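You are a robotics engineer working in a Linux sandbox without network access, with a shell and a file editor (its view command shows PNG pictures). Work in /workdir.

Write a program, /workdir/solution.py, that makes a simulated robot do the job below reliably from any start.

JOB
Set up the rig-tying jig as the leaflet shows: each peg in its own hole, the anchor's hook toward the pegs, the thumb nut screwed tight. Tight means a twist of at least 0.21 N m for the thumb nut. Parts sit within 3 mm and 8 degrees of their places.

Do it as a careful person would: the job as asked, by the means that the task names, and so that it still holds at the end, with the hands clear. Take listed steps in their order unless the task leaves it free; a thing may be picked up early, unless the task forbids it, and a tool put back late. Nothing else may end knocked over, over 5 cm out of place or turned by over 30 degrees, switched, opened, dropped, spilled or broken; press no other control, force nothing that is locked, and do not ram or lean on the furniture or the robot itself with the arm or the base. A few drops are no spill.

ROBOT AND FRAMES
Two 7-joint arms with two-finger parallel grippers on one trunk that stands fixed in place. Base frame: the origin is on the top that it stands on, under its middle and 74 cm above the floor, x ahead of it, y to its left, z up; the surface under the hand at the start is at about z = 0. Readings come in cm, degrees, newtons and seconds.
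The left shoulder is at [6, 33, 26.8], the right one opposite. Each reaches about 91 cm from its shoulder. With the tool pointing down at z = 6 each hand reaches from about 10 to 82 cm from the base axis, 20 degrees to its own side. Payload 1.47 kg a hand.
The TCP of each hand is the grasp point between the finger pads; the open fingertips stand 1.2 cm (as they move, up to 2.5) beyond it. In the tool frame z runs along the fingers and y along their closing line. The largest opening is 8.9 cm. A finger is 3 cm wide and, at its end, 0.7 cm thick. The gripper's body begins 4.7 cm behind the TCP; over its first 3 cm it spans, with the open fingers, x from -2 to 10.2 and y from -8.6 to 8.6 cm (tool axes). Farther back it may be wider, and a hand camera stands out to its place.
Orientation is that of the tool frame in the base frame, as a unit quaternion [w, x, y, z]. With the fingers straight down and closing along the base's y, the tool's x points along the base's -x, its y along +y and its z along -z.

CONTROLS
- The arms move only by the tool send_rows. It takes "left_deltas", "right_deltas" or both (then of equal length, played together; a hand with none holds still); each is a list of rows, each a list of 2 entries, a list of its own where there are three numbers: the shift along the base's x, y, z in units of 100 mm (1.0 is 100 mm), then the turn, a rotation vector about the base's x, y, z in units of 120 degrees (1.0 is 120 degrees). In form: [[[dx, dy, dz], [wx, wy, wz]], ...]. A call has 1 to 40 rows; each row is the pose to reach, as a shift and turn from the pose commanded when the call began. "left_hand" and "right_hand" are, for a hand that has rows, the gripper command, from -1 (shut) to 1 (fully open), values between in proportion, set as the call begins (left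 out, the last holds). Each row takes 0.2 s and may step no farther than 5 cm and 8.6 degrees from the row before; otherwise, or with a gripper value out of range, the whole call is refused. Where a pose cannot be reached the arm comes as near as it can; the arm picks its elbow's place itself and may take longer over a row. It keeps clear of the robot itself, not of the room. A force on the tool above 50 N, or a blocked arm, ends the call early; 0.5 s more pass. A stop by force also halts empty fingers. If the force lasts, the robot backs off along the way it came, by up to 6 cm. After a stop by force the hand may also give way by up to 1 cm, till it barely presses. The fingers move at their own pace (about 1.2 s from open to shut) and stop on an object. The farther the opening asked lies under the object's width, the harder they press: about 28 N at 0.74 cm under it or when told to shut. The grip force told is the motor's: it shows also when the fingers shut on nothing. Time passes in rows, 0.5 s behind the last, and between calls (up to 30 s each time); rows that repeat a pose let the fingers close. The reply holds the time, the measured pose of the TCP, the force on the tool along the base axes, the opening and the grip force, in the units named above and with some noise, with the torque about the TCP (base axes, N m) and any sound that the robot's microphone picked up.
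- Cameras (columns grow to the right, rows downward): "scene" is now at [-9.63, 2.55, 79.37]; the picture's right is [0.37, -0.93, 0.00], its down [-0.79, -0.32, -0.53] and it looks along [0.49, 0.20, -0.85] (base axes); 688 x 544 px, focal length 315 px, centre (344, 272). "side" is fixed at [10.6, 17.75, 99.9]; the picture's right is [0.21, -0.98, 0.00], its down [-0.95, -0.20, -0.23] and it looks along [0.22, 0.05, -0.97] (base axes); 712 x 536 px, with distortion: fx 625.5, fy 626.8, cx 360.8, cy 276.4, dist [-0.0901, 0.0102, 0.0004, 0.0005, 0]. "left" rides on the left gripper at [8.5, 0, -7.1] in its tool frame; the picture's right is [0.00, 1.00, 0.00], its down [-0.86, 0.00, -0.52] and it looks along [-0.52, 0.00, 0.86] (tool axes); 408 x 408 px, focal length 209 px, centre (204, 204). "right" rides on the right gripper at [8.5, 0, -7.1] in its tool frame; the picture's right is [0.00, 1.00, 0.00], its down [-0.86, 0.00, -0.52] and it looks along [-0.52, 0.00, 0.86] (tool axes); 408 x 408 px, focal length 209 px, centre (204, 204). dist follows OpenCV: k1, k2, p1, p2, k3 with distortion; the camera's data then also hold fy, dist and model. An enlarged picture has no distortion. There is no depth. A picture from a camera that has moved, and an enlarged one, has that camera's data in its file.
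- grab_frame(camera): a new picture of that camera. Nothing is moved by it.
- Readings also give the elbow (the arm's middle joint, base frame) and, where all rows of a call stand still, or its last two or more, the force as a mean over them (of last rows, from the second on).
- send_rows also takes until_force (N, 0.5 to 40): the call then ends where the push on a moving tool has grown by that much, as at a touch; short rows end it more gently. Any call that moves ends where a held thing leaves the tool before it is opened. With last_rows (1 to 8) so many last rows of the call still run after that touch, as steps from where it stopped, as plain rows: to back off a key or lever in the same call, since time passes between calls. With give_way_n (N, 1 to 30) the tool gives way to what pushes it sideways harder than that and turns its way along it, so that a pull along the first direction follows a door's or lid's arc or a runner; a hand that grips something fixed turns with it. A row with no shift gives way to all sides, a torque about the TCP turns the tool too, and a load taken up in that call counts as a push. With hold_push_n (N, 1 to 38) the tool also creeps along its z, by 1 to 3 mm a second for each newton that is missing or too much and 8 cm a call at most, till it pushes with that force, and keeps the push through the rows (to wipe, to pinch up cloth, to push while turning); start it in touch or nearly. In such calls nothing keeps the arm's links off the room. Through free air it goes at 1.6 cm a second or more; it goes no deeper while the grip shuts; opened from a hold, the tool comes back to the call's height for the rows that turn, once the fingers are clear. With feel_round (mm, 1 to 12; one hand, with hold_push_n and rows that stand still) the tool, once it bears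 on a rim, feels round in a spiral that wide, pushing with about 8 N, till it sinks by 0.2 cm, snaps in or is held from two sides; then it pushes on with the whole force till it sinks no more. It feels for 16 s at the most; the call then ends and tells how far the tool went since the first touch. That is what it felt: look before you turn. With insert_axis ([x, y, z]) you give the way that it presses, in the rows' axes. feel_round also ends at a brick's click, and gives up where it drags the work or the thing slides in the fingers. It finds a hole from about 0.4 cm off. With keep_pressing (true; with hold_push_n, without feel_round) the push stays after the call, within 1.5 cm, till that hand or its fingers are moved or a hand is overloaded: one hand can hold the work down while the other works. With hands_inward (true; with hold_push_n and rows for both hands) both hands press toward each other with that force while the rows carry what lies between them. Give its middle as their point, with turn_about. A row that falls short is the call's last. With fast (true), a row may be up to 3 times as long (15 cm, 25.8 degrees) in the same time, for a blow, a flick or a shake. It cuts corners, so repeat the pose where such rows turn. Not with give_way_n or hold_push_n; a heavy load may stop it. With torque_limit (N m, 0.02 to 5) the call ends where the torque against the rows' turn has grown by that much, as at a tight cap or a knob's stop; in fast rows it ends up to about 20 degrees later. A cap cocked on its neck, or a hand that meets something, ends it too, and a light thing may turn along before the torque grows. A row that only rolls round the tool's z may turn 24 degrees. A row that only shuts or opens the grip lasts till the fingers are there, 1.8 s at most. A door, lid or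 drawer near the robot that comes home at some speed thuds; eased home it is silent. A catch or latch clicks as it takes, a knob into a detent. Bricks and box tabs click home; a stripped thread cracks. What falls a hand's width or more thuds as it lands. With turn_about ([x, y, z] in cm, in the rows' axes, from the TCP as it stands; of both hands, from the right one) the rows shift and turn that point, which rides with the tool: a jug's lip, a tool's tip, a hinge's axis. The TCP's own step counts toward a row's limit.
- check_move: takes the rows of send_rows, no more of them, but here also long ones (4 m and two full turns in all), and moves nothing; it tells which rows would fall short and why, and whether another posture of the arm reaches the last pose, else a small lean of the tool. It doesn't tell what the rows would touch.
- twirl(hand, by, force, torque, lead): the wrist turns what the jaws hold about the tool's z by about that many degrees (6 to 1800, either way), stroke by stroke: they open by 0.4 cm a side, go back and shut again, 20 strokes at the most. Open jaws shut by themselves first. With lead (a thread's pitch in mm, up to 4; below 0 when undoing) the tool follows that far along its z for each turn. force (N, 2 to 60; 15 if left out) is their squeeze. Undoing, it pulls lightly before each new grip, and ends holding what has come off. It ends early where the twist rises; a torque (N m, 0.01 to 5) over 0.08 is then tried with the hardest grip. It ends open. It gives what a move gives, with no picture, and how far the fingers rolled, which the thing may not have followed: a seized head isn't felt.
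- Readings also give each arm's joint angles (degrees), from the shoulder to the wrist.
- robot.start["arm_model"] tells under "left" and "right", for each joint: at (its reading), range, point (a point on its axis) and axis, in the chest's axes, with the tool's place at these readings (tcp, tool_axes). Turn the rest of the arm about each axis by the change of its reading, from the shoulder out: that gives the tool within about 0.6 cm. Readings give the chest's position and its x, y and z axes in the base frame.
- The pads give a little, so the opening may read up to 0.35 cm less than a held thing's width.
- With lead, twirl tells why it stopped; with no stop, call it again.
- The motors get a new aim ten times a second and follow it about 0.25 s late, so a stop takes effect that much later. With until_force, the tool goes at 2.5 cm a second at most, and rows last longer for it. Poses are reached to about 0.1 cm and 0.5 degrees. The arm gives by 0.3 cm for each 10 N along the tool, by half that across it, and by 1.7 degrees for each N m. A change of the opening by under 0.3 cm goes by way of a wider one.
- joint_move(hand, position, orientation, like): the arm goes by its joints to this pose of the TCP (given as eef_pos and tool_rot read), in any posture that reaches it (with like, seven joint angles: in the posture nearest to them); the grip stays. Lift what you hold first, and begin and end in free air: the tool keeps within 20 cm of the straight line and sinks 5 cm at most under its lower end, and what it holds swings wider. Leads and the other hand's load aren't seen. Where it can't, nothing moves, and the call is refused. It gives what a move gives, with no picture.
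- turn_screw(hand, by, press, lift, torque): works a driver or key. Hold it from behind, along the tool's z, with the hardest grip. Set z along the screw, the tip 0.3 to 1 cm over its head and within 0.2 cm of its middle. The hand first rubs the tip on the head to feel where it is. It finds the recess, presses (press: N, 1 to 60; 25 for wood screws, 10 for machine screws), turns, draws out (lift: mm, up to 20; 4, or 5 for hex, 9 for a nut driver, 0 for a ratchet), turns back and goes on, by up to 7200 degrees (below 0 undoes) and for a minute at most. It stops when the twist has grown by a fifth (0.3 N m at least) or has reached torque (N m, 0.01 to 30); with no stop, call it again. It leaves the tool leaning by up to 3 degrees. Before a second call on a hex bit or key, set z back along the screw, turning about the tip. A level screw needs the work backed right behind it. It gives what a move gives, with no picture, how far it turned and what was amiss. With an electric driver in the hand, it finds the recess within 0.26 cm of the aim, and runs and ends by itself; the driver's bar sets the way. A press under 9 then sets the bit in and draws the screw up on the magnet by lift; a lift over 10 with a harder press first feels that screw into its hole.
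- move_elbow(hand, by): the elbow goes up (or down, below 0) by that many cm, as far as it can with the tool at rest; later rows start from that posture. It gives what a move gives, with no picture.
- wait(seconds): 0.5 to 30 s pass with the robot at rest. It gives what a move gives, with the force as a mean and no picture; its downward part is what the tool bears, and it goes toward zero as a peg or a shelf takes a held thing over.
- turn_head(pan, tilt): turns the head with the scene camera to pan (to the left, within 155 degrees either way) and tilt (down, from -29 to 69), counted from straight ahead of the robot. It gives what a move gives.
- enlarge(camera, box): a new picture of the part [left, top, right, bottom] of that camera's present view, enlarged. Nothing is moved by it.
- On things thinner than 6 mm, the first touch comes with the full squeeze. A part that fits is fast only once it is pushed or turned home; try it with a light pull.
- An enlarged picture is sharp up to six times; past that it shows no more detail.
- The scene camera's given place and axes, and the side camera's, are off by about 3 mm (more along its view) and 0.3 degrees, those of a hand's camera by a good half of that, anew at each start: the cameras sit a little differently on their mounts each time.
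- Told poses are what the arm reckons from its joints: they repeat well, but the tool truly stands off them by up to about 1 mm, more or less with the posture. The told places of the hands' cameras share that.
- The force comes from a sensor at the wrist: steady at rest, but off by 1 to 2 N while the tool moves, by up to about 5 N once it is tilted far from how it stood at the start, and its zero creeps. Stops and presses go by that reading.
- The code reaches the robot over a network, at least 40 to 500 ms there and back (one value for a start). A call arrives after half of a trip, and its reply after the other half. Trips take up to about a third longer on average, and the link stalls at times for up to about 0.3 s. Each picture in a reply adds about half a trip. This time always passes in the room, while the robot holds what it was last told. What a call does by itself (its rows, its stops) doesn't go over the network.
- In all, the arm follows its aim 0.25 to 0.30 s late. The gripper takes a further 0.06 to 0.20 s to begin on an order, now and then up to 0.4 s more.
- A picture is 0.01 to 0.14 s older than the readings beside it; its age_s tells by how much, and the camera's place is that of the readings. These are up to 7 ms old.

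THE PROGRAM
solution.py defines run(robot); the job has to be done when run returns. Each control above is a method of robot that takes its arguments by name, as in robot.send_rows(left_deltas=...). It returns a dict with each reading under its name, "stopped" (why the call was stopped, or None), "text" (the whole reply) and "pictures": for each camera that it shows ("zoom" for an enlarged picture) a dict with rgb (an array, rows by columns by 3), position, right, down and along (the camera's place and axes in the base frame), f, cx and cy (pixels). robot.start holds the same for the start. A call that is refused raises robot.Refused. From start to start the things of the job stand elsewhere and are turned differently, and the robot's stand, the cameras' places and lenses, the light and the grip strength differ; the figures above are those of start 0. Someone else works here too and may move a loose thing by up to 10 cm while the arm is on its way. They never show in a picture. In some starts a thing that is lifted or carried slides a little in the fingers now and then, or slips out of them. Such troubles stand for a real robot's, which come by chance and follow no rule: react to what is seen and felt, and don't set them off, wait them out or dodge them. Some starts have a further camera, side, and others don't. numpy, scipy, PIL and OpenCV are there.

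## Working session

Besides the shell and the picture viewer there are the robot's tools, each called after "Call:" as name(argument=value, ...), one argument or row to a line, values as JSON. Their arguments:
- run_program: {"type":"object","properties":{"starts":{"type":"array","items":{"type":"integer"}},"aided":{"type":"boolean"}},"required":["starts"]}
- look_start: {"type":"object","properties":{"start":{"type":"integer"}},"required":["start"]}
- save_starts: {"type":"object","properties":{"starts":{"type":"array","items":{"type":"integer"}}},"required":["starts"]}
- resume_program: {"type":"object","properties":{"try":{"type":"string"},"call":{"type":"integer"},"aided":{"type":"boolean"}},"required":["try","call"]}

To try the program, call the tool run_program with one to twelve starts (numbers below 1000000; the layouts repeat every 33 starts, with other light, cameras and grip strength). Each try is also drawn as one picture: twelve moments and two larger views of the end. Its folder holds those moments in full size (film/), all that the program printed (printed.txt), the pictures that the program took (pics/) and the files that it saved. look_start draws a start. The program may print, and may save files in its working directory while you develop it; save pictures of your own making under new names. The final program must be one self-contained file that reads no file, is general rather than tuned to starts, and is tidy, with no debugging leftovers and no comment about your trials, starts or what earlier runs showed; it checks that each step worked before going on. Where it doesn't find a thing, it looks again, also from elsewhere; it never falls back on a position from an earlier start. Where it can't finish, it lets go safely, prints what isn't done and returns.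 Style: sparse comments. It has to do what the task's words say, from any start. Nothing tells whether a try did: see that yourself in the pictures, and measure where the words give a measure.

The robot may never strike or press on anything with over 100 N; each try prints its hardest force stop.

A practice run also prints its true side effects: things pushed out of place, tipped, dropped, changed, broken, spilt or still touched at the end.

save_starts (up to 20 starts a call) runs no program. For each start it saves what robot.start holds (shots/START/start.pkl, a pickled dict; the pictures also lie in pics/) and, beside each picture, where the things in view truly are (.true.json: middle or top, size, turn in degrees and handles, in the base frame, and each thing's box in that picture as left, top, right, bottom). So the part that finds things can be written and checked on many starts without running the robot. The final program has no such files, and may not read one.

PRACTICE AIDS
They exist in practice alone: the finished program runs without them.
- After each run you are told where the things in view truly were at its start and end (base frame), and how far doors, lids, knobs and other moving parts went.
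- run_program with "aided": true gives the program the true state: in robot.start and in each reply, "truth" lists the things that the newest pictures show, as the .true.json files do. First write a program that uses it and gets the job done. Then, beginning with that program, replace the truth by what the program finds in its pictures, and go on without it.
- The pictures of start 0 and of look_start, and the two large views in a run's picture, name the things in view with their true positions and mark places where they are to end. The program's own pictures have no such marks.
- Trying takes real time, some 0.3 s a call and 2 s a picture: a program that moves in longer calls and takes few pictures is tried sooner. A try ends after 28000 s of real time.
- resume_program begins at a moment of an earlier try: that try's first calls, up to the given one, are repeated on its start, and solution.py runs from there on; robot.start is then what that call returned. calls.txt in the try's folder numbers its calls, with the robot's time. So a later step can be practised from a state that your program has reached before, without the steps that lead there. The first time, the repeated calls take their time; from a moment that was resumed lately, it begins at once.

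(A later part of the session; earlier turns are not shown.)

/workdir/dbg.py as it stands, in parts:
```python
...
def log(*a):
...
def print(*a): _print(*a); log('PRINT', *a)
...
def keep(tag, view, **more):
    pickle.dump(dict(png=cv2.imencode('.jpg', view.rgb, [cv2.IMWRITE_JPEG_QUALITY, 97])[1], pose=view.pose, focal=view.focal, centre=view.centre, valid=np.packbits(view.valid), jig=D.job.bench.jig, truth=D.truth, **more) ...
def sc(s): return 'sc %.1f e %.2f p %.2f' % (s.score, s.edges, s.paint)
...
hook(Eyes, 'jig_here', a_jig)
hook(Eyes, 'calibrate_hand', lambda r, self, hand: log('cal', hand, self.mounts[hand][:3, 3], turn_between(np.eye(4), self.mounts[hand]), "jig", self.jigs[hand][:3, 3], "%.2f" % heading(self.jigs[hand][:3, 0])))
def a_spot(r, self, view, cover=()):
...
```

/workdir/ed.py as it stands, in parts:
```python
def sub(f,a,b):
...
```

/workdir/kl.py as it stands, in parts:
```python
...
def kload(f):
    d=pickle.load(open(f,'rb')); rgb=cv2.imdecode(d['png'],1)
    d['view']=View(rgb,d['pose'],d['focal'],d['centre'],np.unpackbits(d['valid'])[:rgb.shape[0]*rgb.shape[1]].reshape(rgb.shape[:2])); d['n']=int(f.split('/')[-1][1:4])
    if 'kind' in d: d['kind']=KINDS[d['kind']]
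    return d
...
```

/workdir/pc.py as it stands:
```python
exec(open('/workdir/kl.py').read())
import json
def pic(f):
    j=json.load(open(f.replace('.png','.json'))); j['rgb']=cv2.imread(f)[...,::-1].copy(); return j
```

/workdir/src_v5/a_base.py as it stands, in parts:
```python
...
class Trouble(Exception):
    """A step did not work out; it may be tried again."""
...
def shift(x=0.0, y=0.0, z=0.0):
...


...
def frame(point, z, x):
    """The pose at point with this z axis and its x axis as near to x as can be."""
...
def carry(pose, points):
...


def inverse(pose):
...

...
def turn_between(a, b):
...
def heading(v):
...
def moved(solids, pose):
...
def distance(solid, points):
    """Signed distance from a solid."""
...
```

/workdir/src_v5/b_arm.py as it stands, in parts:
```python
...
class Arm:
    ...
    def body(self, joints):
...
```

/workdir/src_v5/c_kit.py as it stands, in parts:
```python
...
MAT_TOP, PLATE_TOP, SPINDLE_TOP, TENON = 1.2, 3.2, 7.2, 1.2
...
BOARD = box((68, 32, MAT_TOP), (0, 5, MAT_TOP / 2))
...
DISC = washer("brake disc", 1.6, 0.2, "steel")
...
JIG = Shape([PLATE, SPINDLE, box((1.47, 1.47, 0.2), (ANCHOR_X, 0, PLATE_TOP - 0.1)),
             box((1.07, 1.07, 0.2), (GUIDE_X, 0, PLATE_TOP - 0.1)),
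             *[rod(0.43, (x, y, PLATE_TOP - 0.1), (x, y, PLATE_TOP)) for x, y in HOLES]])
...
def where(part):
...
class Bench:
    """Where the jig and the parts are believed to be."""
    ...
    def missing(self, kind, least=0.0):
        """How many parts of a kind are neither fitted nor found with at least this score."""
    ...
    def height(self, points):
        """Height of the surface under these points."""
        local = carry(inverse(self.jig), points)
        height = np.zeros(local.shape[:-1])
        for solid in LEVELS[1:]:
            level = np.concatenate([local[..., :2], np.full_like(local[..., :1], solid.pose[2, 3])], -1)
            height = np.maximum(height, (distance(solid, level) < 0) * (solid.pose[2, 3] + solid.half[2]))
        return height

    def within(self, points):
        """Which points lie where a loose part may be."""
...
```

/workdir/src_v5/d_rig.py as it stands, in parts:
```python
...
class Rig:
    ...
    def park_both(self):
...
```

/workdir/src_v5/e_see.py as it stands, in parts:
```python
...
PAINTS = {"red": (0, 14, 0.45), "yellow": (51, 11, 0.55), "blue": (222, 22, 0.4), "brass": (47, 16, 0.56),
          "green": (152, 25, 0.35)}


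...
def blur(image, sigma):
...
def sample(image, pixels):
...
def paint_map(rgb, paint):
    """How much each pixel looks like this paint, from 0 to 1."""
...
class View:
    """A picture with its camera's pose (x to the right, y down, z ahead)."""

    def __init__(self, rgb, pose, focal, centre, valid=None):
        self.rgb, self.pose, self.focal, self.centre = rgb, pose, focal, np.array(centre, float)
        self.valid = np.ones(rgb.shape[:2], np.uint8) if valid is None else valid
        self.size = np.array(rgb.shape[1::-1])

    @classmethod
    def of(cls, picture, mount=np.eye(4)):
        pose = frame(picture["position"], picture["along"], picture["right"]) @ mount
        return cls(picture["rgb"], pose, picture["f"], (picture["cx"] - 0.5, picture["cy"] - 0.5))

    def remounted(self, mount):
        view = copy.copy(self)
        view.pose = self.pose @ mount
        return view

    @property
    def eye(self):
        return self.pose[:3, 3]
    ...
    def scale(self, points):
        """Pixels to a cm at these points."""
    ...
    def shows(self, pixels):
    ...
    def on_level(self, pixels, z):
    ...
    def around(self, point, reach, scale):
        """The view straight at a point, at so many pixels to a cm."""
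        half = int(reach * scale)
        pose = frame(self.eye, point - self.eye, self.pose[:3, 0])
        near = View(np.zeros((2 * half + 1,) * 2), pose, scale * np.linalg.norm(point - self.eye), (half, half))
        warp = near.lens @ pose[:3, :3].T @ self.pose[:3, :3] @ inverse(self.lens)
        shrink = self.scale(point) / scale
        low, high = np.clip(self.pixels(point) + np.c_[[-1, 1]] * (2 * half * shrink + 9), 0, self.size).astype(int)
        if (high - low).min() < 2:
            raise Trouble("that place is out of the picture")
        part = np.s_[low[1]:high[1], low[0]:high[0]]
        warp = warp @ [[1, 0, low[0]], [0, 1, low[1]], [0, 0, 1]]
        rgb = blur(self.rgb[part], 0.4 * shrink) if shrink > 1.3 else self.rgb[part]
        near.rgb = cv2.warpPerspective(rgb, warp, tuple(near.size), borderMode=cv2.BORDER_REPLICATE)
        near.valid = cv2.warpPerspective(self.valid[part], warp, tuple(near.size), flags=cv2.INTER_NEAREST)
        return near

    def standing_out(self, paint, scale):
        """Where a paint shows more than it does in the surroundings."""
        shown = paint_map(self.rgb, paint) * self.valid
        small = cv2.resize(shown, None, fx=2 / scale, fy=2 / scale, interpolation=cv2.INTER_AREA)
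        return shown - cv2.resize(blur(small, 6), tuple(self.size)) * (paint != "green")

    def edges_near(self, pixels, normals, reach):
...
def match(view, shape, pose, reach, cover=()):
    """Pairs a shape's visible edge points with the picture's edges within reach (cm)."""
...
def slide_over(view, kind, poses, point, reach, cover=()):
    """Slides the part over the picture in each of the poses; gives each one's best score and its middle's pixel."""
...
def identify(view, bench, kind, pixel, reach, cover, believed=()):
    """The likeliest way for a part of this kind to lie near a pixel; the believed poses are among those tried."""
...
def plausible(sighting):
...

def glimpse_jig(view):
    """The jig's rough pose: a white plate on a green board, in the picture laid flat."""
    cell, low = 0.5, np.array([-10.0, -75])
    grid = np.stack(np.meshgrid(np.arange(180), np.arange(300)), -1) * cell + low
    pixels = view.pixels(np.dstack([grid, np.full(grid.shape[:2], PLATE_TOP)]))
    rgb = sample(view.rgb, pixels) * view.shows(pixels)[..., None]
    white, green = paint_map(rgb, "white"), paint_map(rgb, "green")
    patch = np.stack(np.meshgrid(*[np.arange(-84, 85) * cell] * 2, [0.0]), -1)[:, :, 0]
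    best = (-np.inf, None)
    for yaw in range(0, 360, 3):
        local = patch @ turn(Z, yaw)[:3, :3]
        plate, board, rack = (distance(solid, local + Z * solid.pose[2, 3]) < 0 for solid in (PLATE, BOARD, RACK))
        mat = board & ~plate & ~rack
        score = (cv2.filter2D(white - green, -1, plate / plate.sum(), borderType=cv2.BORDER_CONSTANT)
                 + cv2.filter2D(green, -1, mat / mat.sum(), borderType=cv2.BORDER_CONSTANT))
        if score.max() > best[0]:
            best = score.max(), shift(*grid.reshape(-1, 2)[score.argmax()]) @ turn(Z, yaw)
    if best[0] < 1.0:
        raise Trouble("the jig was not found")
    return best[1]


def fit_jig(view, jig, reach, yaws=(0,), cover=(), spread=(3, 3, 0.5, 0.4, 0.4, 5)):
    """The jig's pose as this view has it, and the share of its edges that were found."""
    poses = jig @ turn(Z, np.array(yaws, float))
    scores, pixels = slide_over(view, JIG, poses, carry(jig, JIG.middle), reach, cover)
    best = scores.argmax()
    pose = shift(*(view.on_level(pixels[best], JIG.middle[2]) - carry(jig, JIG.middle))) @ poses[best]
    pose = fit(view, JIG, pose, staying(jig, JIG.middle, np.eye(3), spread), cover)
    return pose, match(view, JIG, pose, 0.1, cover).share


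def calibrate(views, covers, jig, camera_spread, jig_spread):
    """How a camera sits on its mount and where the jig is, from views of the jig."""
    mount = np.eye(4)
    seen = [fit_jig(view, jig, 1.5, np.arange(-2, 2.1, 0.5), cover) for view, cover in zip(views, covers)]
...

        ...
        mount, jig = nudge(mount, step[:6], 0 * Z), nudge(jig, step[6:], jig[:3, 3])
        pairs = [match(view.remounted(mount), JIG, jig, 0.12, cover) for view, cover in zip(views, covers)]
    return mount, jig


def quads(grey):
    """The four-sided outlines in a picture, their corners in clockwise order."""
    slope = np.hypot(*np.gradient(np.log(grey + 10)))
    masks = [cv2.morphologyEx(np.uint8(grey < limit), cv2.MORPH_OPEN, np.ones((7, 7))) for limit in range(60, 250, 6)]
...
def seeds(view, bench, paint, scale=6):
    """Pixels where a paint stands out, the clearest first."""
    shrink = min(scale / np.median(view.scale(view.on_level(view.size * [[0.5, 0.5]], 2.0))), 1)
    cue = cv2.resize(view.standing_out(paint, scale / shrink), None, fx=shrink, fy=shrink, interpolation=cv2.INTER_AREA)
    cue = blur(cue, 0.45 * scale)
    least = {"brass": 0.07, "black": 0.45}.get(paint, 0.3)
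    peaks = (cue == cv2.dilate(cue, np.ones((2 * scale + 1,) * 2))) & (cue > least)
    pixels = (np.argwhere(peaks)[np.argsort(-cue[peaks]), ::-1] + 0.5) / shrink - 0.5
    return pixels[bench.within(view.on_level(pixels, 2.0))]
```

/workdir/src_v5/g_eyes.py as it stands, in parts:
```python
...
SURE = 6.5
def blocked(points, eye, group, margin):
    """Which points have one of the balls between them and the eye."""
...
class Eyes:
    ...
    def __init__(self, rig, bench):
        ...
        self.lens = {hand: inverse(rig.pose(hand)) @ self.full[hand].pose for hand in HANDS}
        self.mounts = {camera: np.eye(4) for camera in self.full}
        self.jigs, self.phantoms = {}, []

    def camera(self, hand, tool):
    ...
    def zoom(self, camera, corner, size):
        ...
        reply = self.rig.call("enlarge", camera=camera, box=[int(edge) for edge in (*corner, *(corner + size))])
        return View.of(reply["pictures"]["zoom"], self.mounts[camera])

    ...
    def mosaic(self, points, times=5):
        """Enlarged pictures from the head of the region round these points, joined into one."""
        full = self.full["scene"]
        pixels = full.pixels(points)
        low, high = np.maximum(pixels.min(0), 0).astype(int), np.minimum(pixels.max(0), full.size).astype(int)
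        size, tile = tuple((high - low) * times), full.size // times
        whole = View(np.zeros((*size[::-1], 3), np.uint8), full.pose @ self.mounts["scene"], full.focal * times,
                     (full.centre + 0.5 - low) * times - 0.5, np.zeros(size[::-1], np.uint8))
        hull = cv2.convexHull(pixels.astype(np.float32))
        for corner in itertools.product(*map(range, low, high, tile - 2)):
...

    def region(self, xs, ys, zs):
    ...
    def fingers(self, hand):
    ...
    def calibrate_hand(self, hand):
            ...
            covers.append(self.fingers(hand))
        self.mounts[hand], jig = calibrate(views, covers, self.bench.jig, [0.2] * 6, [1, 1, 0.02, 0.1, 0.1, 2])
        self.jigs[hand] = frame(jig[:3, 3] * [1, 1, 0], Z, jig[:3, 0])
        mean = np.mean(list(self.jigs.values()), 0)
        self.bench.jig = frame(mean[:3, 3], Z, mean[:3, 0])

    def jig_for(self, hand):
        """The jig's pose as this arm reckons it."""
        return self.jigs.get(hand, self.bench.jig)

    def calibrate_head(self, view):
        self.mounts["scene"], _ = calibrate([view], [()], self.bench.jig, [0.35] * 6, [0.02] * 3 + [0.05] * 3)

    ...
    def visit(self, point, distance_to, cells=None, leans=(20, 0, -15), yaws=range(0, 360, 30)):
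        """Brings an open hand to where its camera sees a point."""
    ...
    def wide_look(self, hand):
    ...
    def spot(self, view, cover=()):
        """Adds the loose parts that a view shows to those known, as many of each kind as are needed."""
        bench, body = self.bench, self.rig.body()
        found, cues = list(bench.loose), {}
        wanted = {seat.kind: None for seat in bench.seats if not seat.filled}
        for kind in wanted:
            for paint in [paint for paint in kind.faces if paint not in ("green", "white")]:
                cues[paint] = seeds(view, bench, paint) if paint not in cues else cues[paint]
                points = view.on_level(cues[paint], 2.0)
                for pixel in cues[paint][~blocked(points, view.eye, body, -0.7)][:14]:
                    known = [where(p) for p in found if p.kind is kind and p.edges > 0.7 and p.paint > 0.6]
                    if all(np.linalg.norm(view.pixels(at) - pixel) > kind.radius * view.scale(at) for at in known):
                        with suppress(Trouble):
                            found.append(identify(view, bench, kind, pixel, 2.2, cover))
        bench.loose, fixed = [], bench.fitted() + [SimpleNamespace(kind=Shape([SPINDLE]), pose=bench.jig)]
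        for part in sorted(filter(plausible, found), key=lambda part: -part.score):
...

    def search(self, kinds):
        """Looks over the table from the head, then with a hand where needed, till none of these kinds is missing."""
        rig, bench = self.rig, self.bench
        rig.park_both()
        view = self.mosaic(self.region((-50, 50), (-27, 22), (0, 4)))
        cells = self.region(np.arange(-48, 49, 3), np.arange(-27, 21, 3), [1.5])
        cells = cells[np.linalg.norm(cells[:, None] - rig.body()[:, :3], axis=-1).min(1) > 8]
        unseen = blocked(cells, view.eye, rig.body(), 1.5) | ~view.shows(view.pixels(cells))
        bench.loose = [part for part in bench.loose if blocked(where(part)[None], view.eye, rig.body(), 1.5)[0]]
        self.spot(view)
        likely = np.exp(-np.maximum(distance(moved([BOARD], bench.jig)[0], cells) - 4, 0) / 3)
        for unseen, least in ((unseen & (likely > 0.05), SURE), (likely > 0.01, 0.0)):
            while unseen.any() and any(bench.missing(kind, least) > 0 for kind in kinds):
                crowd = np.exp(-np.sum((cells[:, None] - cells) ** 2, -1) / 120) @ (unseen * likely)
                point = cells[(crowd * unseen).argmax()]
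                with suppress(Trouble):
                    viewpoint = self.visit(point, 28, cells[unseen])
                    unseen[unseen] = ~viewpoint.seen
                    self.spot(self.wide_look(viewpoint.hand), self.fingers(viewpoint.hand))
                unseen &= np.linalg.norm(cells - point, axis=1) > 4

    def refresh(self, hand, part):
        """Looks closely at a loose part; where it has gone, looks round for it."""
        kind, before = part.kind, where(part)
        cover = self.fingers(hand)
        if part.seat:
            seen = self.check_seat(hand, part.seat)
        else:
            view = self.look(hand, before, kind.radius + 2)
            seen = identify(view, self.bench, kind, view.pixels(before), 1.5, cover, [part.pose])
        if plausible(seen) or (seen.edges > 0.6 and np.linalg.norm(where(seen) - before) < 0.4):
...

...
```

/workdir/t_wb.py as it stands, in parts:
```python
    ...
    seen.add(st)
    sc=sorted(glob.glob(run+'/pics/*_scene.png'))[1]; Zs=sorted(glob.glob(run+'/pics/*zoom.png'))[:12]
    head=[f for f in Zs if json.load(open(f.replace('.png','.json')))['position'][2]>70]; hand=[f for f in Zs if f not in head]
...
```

View /workdir/v/a.png

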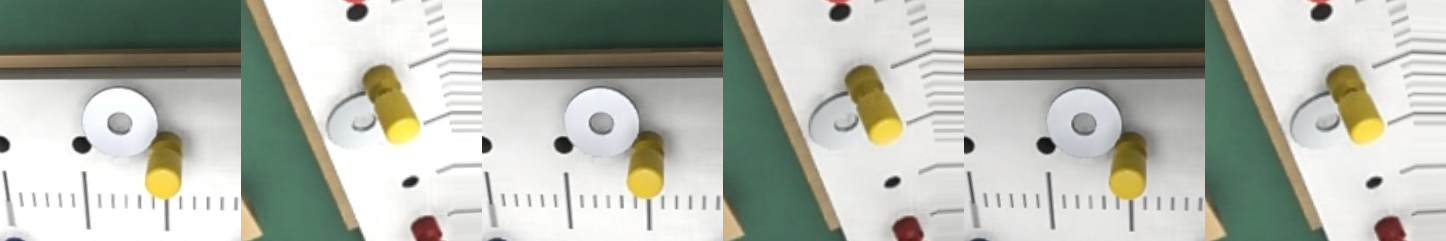

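```bash
cd /workdir && cat > /tmp/e.py <<'EOF'
from ed import sub
f='e_see.py'
sub(f,'''          "green": (152, 25, 0.35)}
''','''          "green": (152, 25, 0.35), "mat": (145, 45, 0.17)}
PLATE_WHITE = np.array([1.01, 1.0, 0.955])
''')
sub(f,'''    """A picture with its camera's pose (x to the right, y down, z ahead)."""

    def __init__(self, rgb, pose, focal, centre, valid=None):
        self.rgb, self.pose, self.focal, self.centre = rgb, pose, focal, np.array(centre, float)
        self.valid = np.ones(rgb.shape[:2], np.uint8) if valid is None else valid
        self.size = np.array(rgb.shape[1::-1])

    @classmethod
    def of(cls, picture, mount=np.eye(4)):
        pose = frame(picture["position"], picture["along"], picture["right"]) @ mount
        return cls(picture["rgb"], pose, picture["f"], (picture["cx"] - 0.5, picture["cy"] - 0.5))
''','''    """A picture with its camera's pose (x to the right, y down, z ahead)."""

    def __init__(self, rgb, pose, focal, centre, calibration):
        self.rgb, self.pose, self.focal, self.centre = rgb, pose, focal, np.array(centre, float)
        self.calibration, self.valid = calibration, np.ones(rgb.shape[:2], np.uint8)
        self.size = np.array(rgb.shape[1::-1])

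    @classmethod
    def of(cls, picture, calibration=UNCALIBRATED):
        pose = frame(picture["position"], picture["along"], picture["right"]) @ calibration.mount
        return cls(picture["rgb"], pose, picture["f"], (picture["cx"] - 0.5, picture["cy"] - 0.5), calibration)
''')
sub(f,'''PLATE_WHITE = np.array([1.01, 1.0, 0.955])
''','''PLATE_WHITE = np.array([1.01, 1.0, 0.955])
# How a camera sits on its mount, the gains that take out its colour cast, and where it sees the jig.
UNCALIBRATED = SimpleNamespace(mount=np.eye(4), gains=np.ones(3), jig=None)
''')
sub(f,'''        near = View(np.zeros((2 * half + 1,) * 2), pose, scale * np.linalg.norm(point - self.eye), (half, half))
''','''        focal = scale * np.linalg.norm(point - self.eye)
        near = View(np.zeros((2 * half + 1,) * 2), pose, focal, (half, half), self.calibration)
''')
sub(f,'''        """Where a paint shows more than it does in the surroundings."""
        shown = paint_map(self.rgb, paint) * self.valid
        small = cv2.resize(shown, None, fx=2 / scale, fy=2 / scale, interpolation=cv2.INTER_AREA)
        return shown - cv2.resize(blur(small, 6), tuple(self.size)) * (paint != "green")
''','''        """Where a paint shows more than it does in the surroundings; steel can't be told from the white plate."""
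        shown = paint_map(np.minimum(self.rgb * np.float32(self.calibration.gains), 255), paint) * self.valid
        small = cv2.resize(shown, None, fx=2 / scale, fy=2 / scale, interpolation=cv2.INTER_AREA)
        around = cv2.resize(blur(small, 6), tuple(self.size)) * (paint != "green")
        return np.where(self.plate(), 0.45 * shown, shown - around) if paint == "steel" else shown - around

    def plate(self):
        """Which pixels lie on the jig's plate."""
        mask = np.zeros(self.size[::-1], np.uint8)
        if self.calibration.jig is not None:
            rim = carry(self.calibration.jig, JIG.edge)
            rim = rim[(rim - self.eye) @ self.pose[:3, 2] > 1]
            if len(rim):
                cv2.fillConvexPoly(mask, cv2.convexHull(self.pixels(rim).astype(np.int32)), 1)
        return mask > 0
''')
sub(f,'''    white, green = paint_map(rgb, "white"), paint_map(rgb, "green")
''','''    white, green = paint_map(rgb, "white"), paint_map(rgb, "mat")
''')
sub(f,'''    """How a camera sits on its mount and where the jig is, from views of the jig."""''','''    """A camera's calibration from views of the jig."""''')
sub(f,'''        pairs = [match(view.remounted(mount), JIG, jig, 0.12, cover) for view, cover in zip(views, covers)]
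    return mount, jig
''','''        pairs = [match(view.remounted(mount), JIG, jig, 0.12, cover) for view, cover in zip(views, covers)]
    spots = carry(jig, [(x, y, PLATE_TOP) for x in range(-16, 17) for y in (-5, -4, 4, 5)])
    white = np.vstack([sample(view.rgb, pixels[None])[0, view.shows(pixels)]
                       for view in views for pixels in [view.pixels(spots)]]) + 1.0
    gains = PLATE_WHITE / np.median(white / white[:, 1:2], 0)
    return SimpleNamespace(mount=mount, gains=gains / gains.min(), jig=frame(jig[:3, 3] * [1, 1, 0], Z, jig[:3, 0]))
''')
sub(f,'''    cue = cv2.resize(view.standing_out(paint, scale / shrink), None, fx=shrink, fy=shrink, interpolation=cv2.INTER_AREA)
    cue = blur(cue, 0.45 * scale)
''','''    cue = view.standing_out(paint, scale / shrink) * (~view.plate() if paint == "steel" else 1)
    cue = blur(cv2.resize(cue, None, fx=shrink, fy=shrink, interpolation=cv2.INTER_AREA), 0.45 * scale)
''')
sub(f,'''    return pixels[bench.within(view.on_level(pixels, 2.0))]''','''    return pixels[bench.within(view.on_level(pixels, 2.0))]


def rings(view, bench, cover):
    """Pixels on the plate where the disc's outline shows best."""
    points = carry(bench.jig, [(x, y, PLATE_TOP) for x in range(-15, 16, 6) for y in (-3, 3)])
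    found = [slide_over(view, DISC, shift(*point)[None], point, 3.5, cover)
             for point in points[view.shows(view.pixels(points))]]
    return [pixels[0] for scores, pixels in found if scores[0] > 2]''')
f='g_eyes.py'
sub(f,'''        self.mounts = {camera: np.eye(4) for camera in self.full}
        self.jigs, self.phantoms = {}, []
''','''        self.calibrations = {camera: UNCALIBRATED for camera in self.full}
        self.phantoms = []
''')
sub(f,'View.of(reply["pictures"]["zoom"], self.mounts[camera])','View.of(reply["pictures"]["zoom"], self.calibrations[camera])')
sub(f,'''        full = self.full["scene"]
''','''        full, calibration = self.full["scene"], self.calibrations["scene"]
''')
sub(f,'''full.pose @ self.mounts["scene"], full.focal * times,
                     (full.centre + 0.5 - low) * times - 0.5, np.zeros(size[::-1], np.uint8))
''','''full.pose @ calibration.mount, full.focal * times,
                     (full.centre + 0.5 - low) * times - 0.5, calibration)
        whole.valid[:] = 0
''')
sub(f,'''        self.mounts[hand], jig = calibrate(views, covers, self.bench.jig, [0.2] * 6, [1, 1, 0.02, 0.1, 0.1, 2])
        self.jigs[hand] = frame(jig[:3, 3] * [1, 1, 0], Z, jig[:3, 0])
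        mean = np.mean(list(self.jigs.values()), 0)
''','''        self.calibrations[hand] = calibrate(views, covers, self.bench.jig, [0.2] * 6, [1, 1, 0.02, 0.1, 0.1, 2])
        mean = np.mean([known.jig for known in self.calibrations.values() if known is not UNCALIBRATED], 0)
''')
sub(f,'''        return self.jigs.get(hand, self.bench.jig)
''','''        return self.bench.jig if self.calibrations[hand] is UNCALIBRATED else self.calibrations[hand].jig
''')
sub(f,'''self.mounts["scene"], _ = calibrate(''','''self.calibrations["scene"] = calibrate(''')
sub(f,'''        found, cues = list(bench.loose), {}
        wanted = {seat.kind: None for seat in bench.seats if not seat.filled}
        for kind in wanted:
            for paint in [paint for paint in kind.faces if paint not in ("green", "white")]:
                cues[paint] = seeds(view, bench, paint) if paint not in cues else cues[paint]
                points = view.on_level(cues[paint], 2.0)
                for pixel in cues[paint][~blocked(points, view.eye, body, -0.7)][:14]:
                    known = [where(p) for p in found if p.kind is kind and p.edges > 0.7 and p.paint > 0.6]
                    if all(np.linalg.norm(view.pixels(at) - pixel) > kind.radius * view.scale(at) for at in known):
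                        with suppress(Trouble):
                            found.append(identify(view, bench, kind, pixel, 2.2, cover))
''','''        found = list(bench.loose)

        @cache
        def cues(paint):
            pixels = seeds(view, bench, paint)
            return pixels[~blocked(view.on_level(pixels, 2.0), view.eye, body, -0.7)][:14]

        for kind in {seat.kind: None for seat in bench.seats if not seat.filled}:
            pixels = [pixel for paint in kind.faces if paint not in ("green", "white") for pixel in cues(paint)]
            for pixel in pixels + (rings(view, bench, cover) if kind is DISC else []):
                known = [where(part) for part in found if part.kind is kind and part.edges > 0.7 and part.paint > 0.6]
                if all(np.linalg.norm(view.pixels(at) - pixel) > kind.radius * view.scale(at) for at in known):
                    with suppress(Trouble):
                        found.append(identify(view, bench, kind, pixel, 2.2, cover))
''')
s=open('src/g_eyes.py').read(); a=s.index('    def search(self'); b=s.index('    def refresh(self')
s=s[:a]+'''    def search(self, kinds):
        """Looks from the head, and with a hand where needed, ever more widely till none of these kinds is missing."""
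        rig, bench, head = self.rig, self.bench, self.full["scene"]
        rig.park_both()
        cells = self.region(np.arange(-60, 61, 3), np.arange(-36, 40, 3), [1.5])
        cells = cells[bench.within(cells) & (np.linalg.norm(cells[:, None] - rig.body()[:, :3], axis=-1).min(1) > 8)]
        blind = blocked(cells, head.eye, rig.body(), 1.5) | ~head.shows(head.pixels(cells))
        off_board = np.maximum(distance(moved([BOARD], bench.jig)[0], cells) - 4, 0)
        likely = np.exp(-off_board / 3)
        bench.loose = [part for part in bench.loose if blocked(where(part)[None], head.eye, rig.body(), 1.5)[0]]
        self.spot(self.mosaic(self.region((-50, 50), (-27, 22), (0, 4))))
        self.explore(kinds, cells, likely * blind * (off_board < 9), SURE)
        for xs, ys in (((44, 64), (-38, 42)), ((-64, -44), (-38, 42)), ((-46, 46), (-38, -24)), ((-46, 46), (20, 42))):
            if any(bench.missing(kind) > 0 for kind in kinds):
                rig.park_both()
                self.spot(self.mosaic(self.region(xs, ys, (0, 4))))
        self.explore(kinds, cells, np.where(off_board < 14, likely, 0.01 * blind), 0.0)

    def explore(self, kinds, cells, odds, least):
        """Looks at cells with a hand, the likeliest first, till parts of these kinds are found with this score."""
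        while odds.any() and any(self.bench.missing(kind, least) > 0 for kind in kinds):
            cells, odds = cells[odds > 0], odds[odds > 0]
            point = cells[(np.exp(-np.sum((cells[:, None] - cells) ** 2, -1) / 120) @ odds).argmax()]
            odds = odds * (np.linalg.norm(cells - point, axis=1) > 4)
            with suppress(Trouble):
                viewpoint = self.visit(point, 28, cells)
                odds = odds * ~viewpoint.seen
                self.spot(self.wide_look(viewpoint.hand), self.fingers(viewpoint.hand))

'''+s[b:]
open('src/g_eyes.py','w').write(s)
sub('c_kit.py','''        local = carry(inverse(self.jig), points)
        return (np.abs(local[..., 0]) < 60) & (local[..., 1] < 23.5) & (points[..., 0] > -5)
''','''        x, y, _ = carry(inverse(self.jig), points).T
        return (np.abs(x) < 64) & (y > -38) & (y < np.where(np.abs(x) < 25, 23.5, 41))
''')
s=open('dbg.py').read()
s=s.replace('''log('cal', hand, self.mounts[hand][:3, 3], turn_between(np.eye(4), self.mounts[hand]), "jig", self.jigs[hand][:3, 3], "%.2f" % heading(self.jigs[hand][:3, 0]))''','''log('cal', hand, self.calibrations[hand].mount[:3, 3], self.calibrations[hand].gains, "jig", self.jig_for(hand)[:3, 3], "%.2f" % heading(self.jig_for(hand)[:3, 0]))''')
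s=s.replace("valid=np.packbits(view.valid),","valid=np.packbits(view.valid), cal=view.calibration,")
open('dbg.py','w').write(s)
s=open('kl.py').read()
s=s.replace("d['centre'],np.unpackbits(d['valid'])[:rgb.shape[0]*rgb.shape[1]].reshape(rgb.shape[:2]));","d['centre'],d.get('cal') or SimpleNamespace(mount=np.eye(4),gains=np.ones(3),jig=d['jig'])); d['view'].valid=np.unpackbits(d['valid'])[:rgb.shape[0]*rgb.shape[1]].reshape(rgb.shape[:2]);")
open('kl.py','w').write(s)
EOF
PYTHONPATH=. python /tmp/e.py && python build.py && python lint.py && grep -n "mounts\|jigs" src/*.py dbg.py; cat > /tmp/t.py <<'EOF'
exec(open('/workdir/pc.py').read())
src=open('/workdir/src/e_see.py').read(); fn=src[src.index('def glimpse_jig'):src.index('def fit_jig')]
exec(fn.replace('''    if best[0] < 1.0:
        raise Trouble("the jig was not found")
    return best[1]''','    return best'))
seen=set(); out=[]
for run in sorted(glob.glob('runs/02*')):
    st=int(run.split('start')[1])
    if st in seen: continue
    seen.add(st)
    f=sorted(glob.glob(run+'/pics/*_scene.png'))[1]
    v=View.of(pic(f)); b=glimpse_jig(v); J=b[1]
    out.append('%d: %.2f %s %.0f'%(st,b[0],J[:2,3].round(),heading(J[:3,0])))
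print('; '.join(out))
b=Bench()
for f in sorted(glob.glob('runs/023_start78/k*_spot.pkl'))[:24]:
    d=kload(f); b.jig=d['jig']; t0=time.time(); R=rings(d['view'],b,d['cover']); t1=time.time()
    S=[identify(d['view'],b,DISC,p,2.2,d['cover']) for p in R]
    if R: print(f[-14:],d['view'].eye.round(),'%.1fs'%(t1-t0),len(R),['%s %.1f e%.2f p%.2f'%(where(s).round(1),s.score,s.edges,s.paint) for s in S if plausible(s)])
EOF
python /tmp/t.py
```

```text
unused def run
attrs never read {None}
2038 lines; >120: 0 max 120
1: 1.78 [30.  4.] -90; 10: 1.79 [29.  3.] -90; 13: 1.74 [30.  3.] -90; 15: 1.76 [30.  7.] -90; 17: 1.80 [30.  2.] -90; 3: 1.76 [30. 12.] -90; 35: 1.74 [30. 23.] -90; 4: 1.78 [30. 13.] -90; 42: 1.77 [30.  2.] -90; 47: 1.74 [30. 22.] -90; 49: 1.77 [24.  3.] -90; 7: 1.74 [30. 12.] -90; 0: 1.70 [29. 22.] -90; 12: 1.75 [30.  3.] -90; 18: 1.71 [30.  3.] -90; 5: 1.78 [30.  2.] -90; 6: 1.75 [30.  3.] -90; 8: 1.75 [30.  3.] -90; 11: 1.76 [29.  3.] -90; 14: 1.76 [30. 23.] -90; 16: 1.77 [25.  2.] -90; 19: 1.76 [30.  2.] -90; 2: 1.74 [30. 22.] -90; 50: 1.78 [30.  3.] -90; 9: 1.76 [30.  2.] -90; 66: 1.67 [30. 23.] -90; 69: 1.77 [30. 12.] -90; 72: 1.75 [30.  2.] -90; 74: 1.77 [30.  3.] -90; 78: 1.78 [30.  3.] -90; 84: 1.75 [30.  4.] -90
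/k071_spot.pkl [-9. -0. 79.] 0.1s 4 []
/k082_spot.pkl [-9. -0. 79.] 0.1s 3 []
/k083_spot.pkl [25. 12. 26.] 0.0s 1 []
/k084_spot.pkl [30.  8. 26.] 0.0s 2 []
/k087_spot.pkl [44.  3. 26.] 0.1s 4 ['[34.   6.1  3.3] 8.5 e0.75 p0.45']
/k089_spot.pkl [33. 16. 26.] 0.0s 2 []
/k090_spot.pkl [ 35. -18.  26.] 0.0s 1 []
/k091_spot.pkl [ 30. -14.  26.] 0.0s 1 []
/k093_spot.pkl [52. 20. 29.] 0.0s 2 []
/k094_spot.pkl [ 62. -24.  26.] 0.0s 2 []
/k099_spot.pkl [-9. -0. 79.] 0.1s 3 []
/k100_spot.pkl [25. 12. 26.] 0.1s 1 []
/k101_spot.pkl [30.  8. 26.] 0.0s 1 []
```

```bash
cd /workdir && ls && wc -l src/*.py && cat build.py && ls runs | tail -20
```

```text
build.py
chaos.py
dbg.py
ds.py
ed.py
fl.sh
k0.py
kl.py
km.py
lg.sh
lint.py
m1.py
m2.py
meas.py
mk_probe.py
mk_probe2.py
mont.py
p_data.py
p_lim.py
p_phys.py
pc.py
pics
pl.py
probe_base.py
probe_jm.py
probe_lib.py
runs
shots
sl.sh
sm.py
solution.py
src
src_v1
src_v2
src_v3
src_v4
src_v5
start0
summ.py
t_arm.py
t_base.py
t_base2.py
t_base3.py
t_base4.py
t_cal.py
t_close.py
t_closed.py
t_dbg.py
t_dim.py
t_dist.py
t_gap.py
t_groove.py
t_h3.py
t_hand.py
t_hand2.py
t_id1.py
t_jm.py
t_jm2.py
t_leaf.py
t_lim.py
t_lim2.py
t_lim3.py
t_map.py
t_marg.py
t_near.py
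t_park.py
t_plate.py
t_push.py
t_r3.py
t_ref.py
t_ref2.py
t_sc.py
t_seat.py
t_seat2.py
t_slip.py
t_spot.py
t_sup.py
t_sup2.py
t_syn.py
t_syn2.py
t_vp.py
t_wb.py
t_why.py
t_why2.py
tile.py
top.py
v
vt.py
   159 src/a_base.py
   132 src/b_arm.py
   251 src/c_kit.py
   205 src/d_rig.py
   454 src/e_see.py
   231 src/f_plan.py
   273 src/g_eyes.py
   332 src/h_job.py
  2037 total
import sys,glob
src=''.join(open(f).read() for f in sorted(glob.glob('/workdir/src/*.py')))
for extra in sys.argv[1:]: src+='\n\n'+open(extra).read()
open('/workdir/solution.py','w').write(src)
022_start1
022_start11
022_start13
022_start14
022_start15
022_start16
022_start17
022_start19
022_start2
022_start4
022_start50
022_start9
023_start49
023_start50
023_start66
023_start69
023_start72
023_start74
023_start78
023_start84
```

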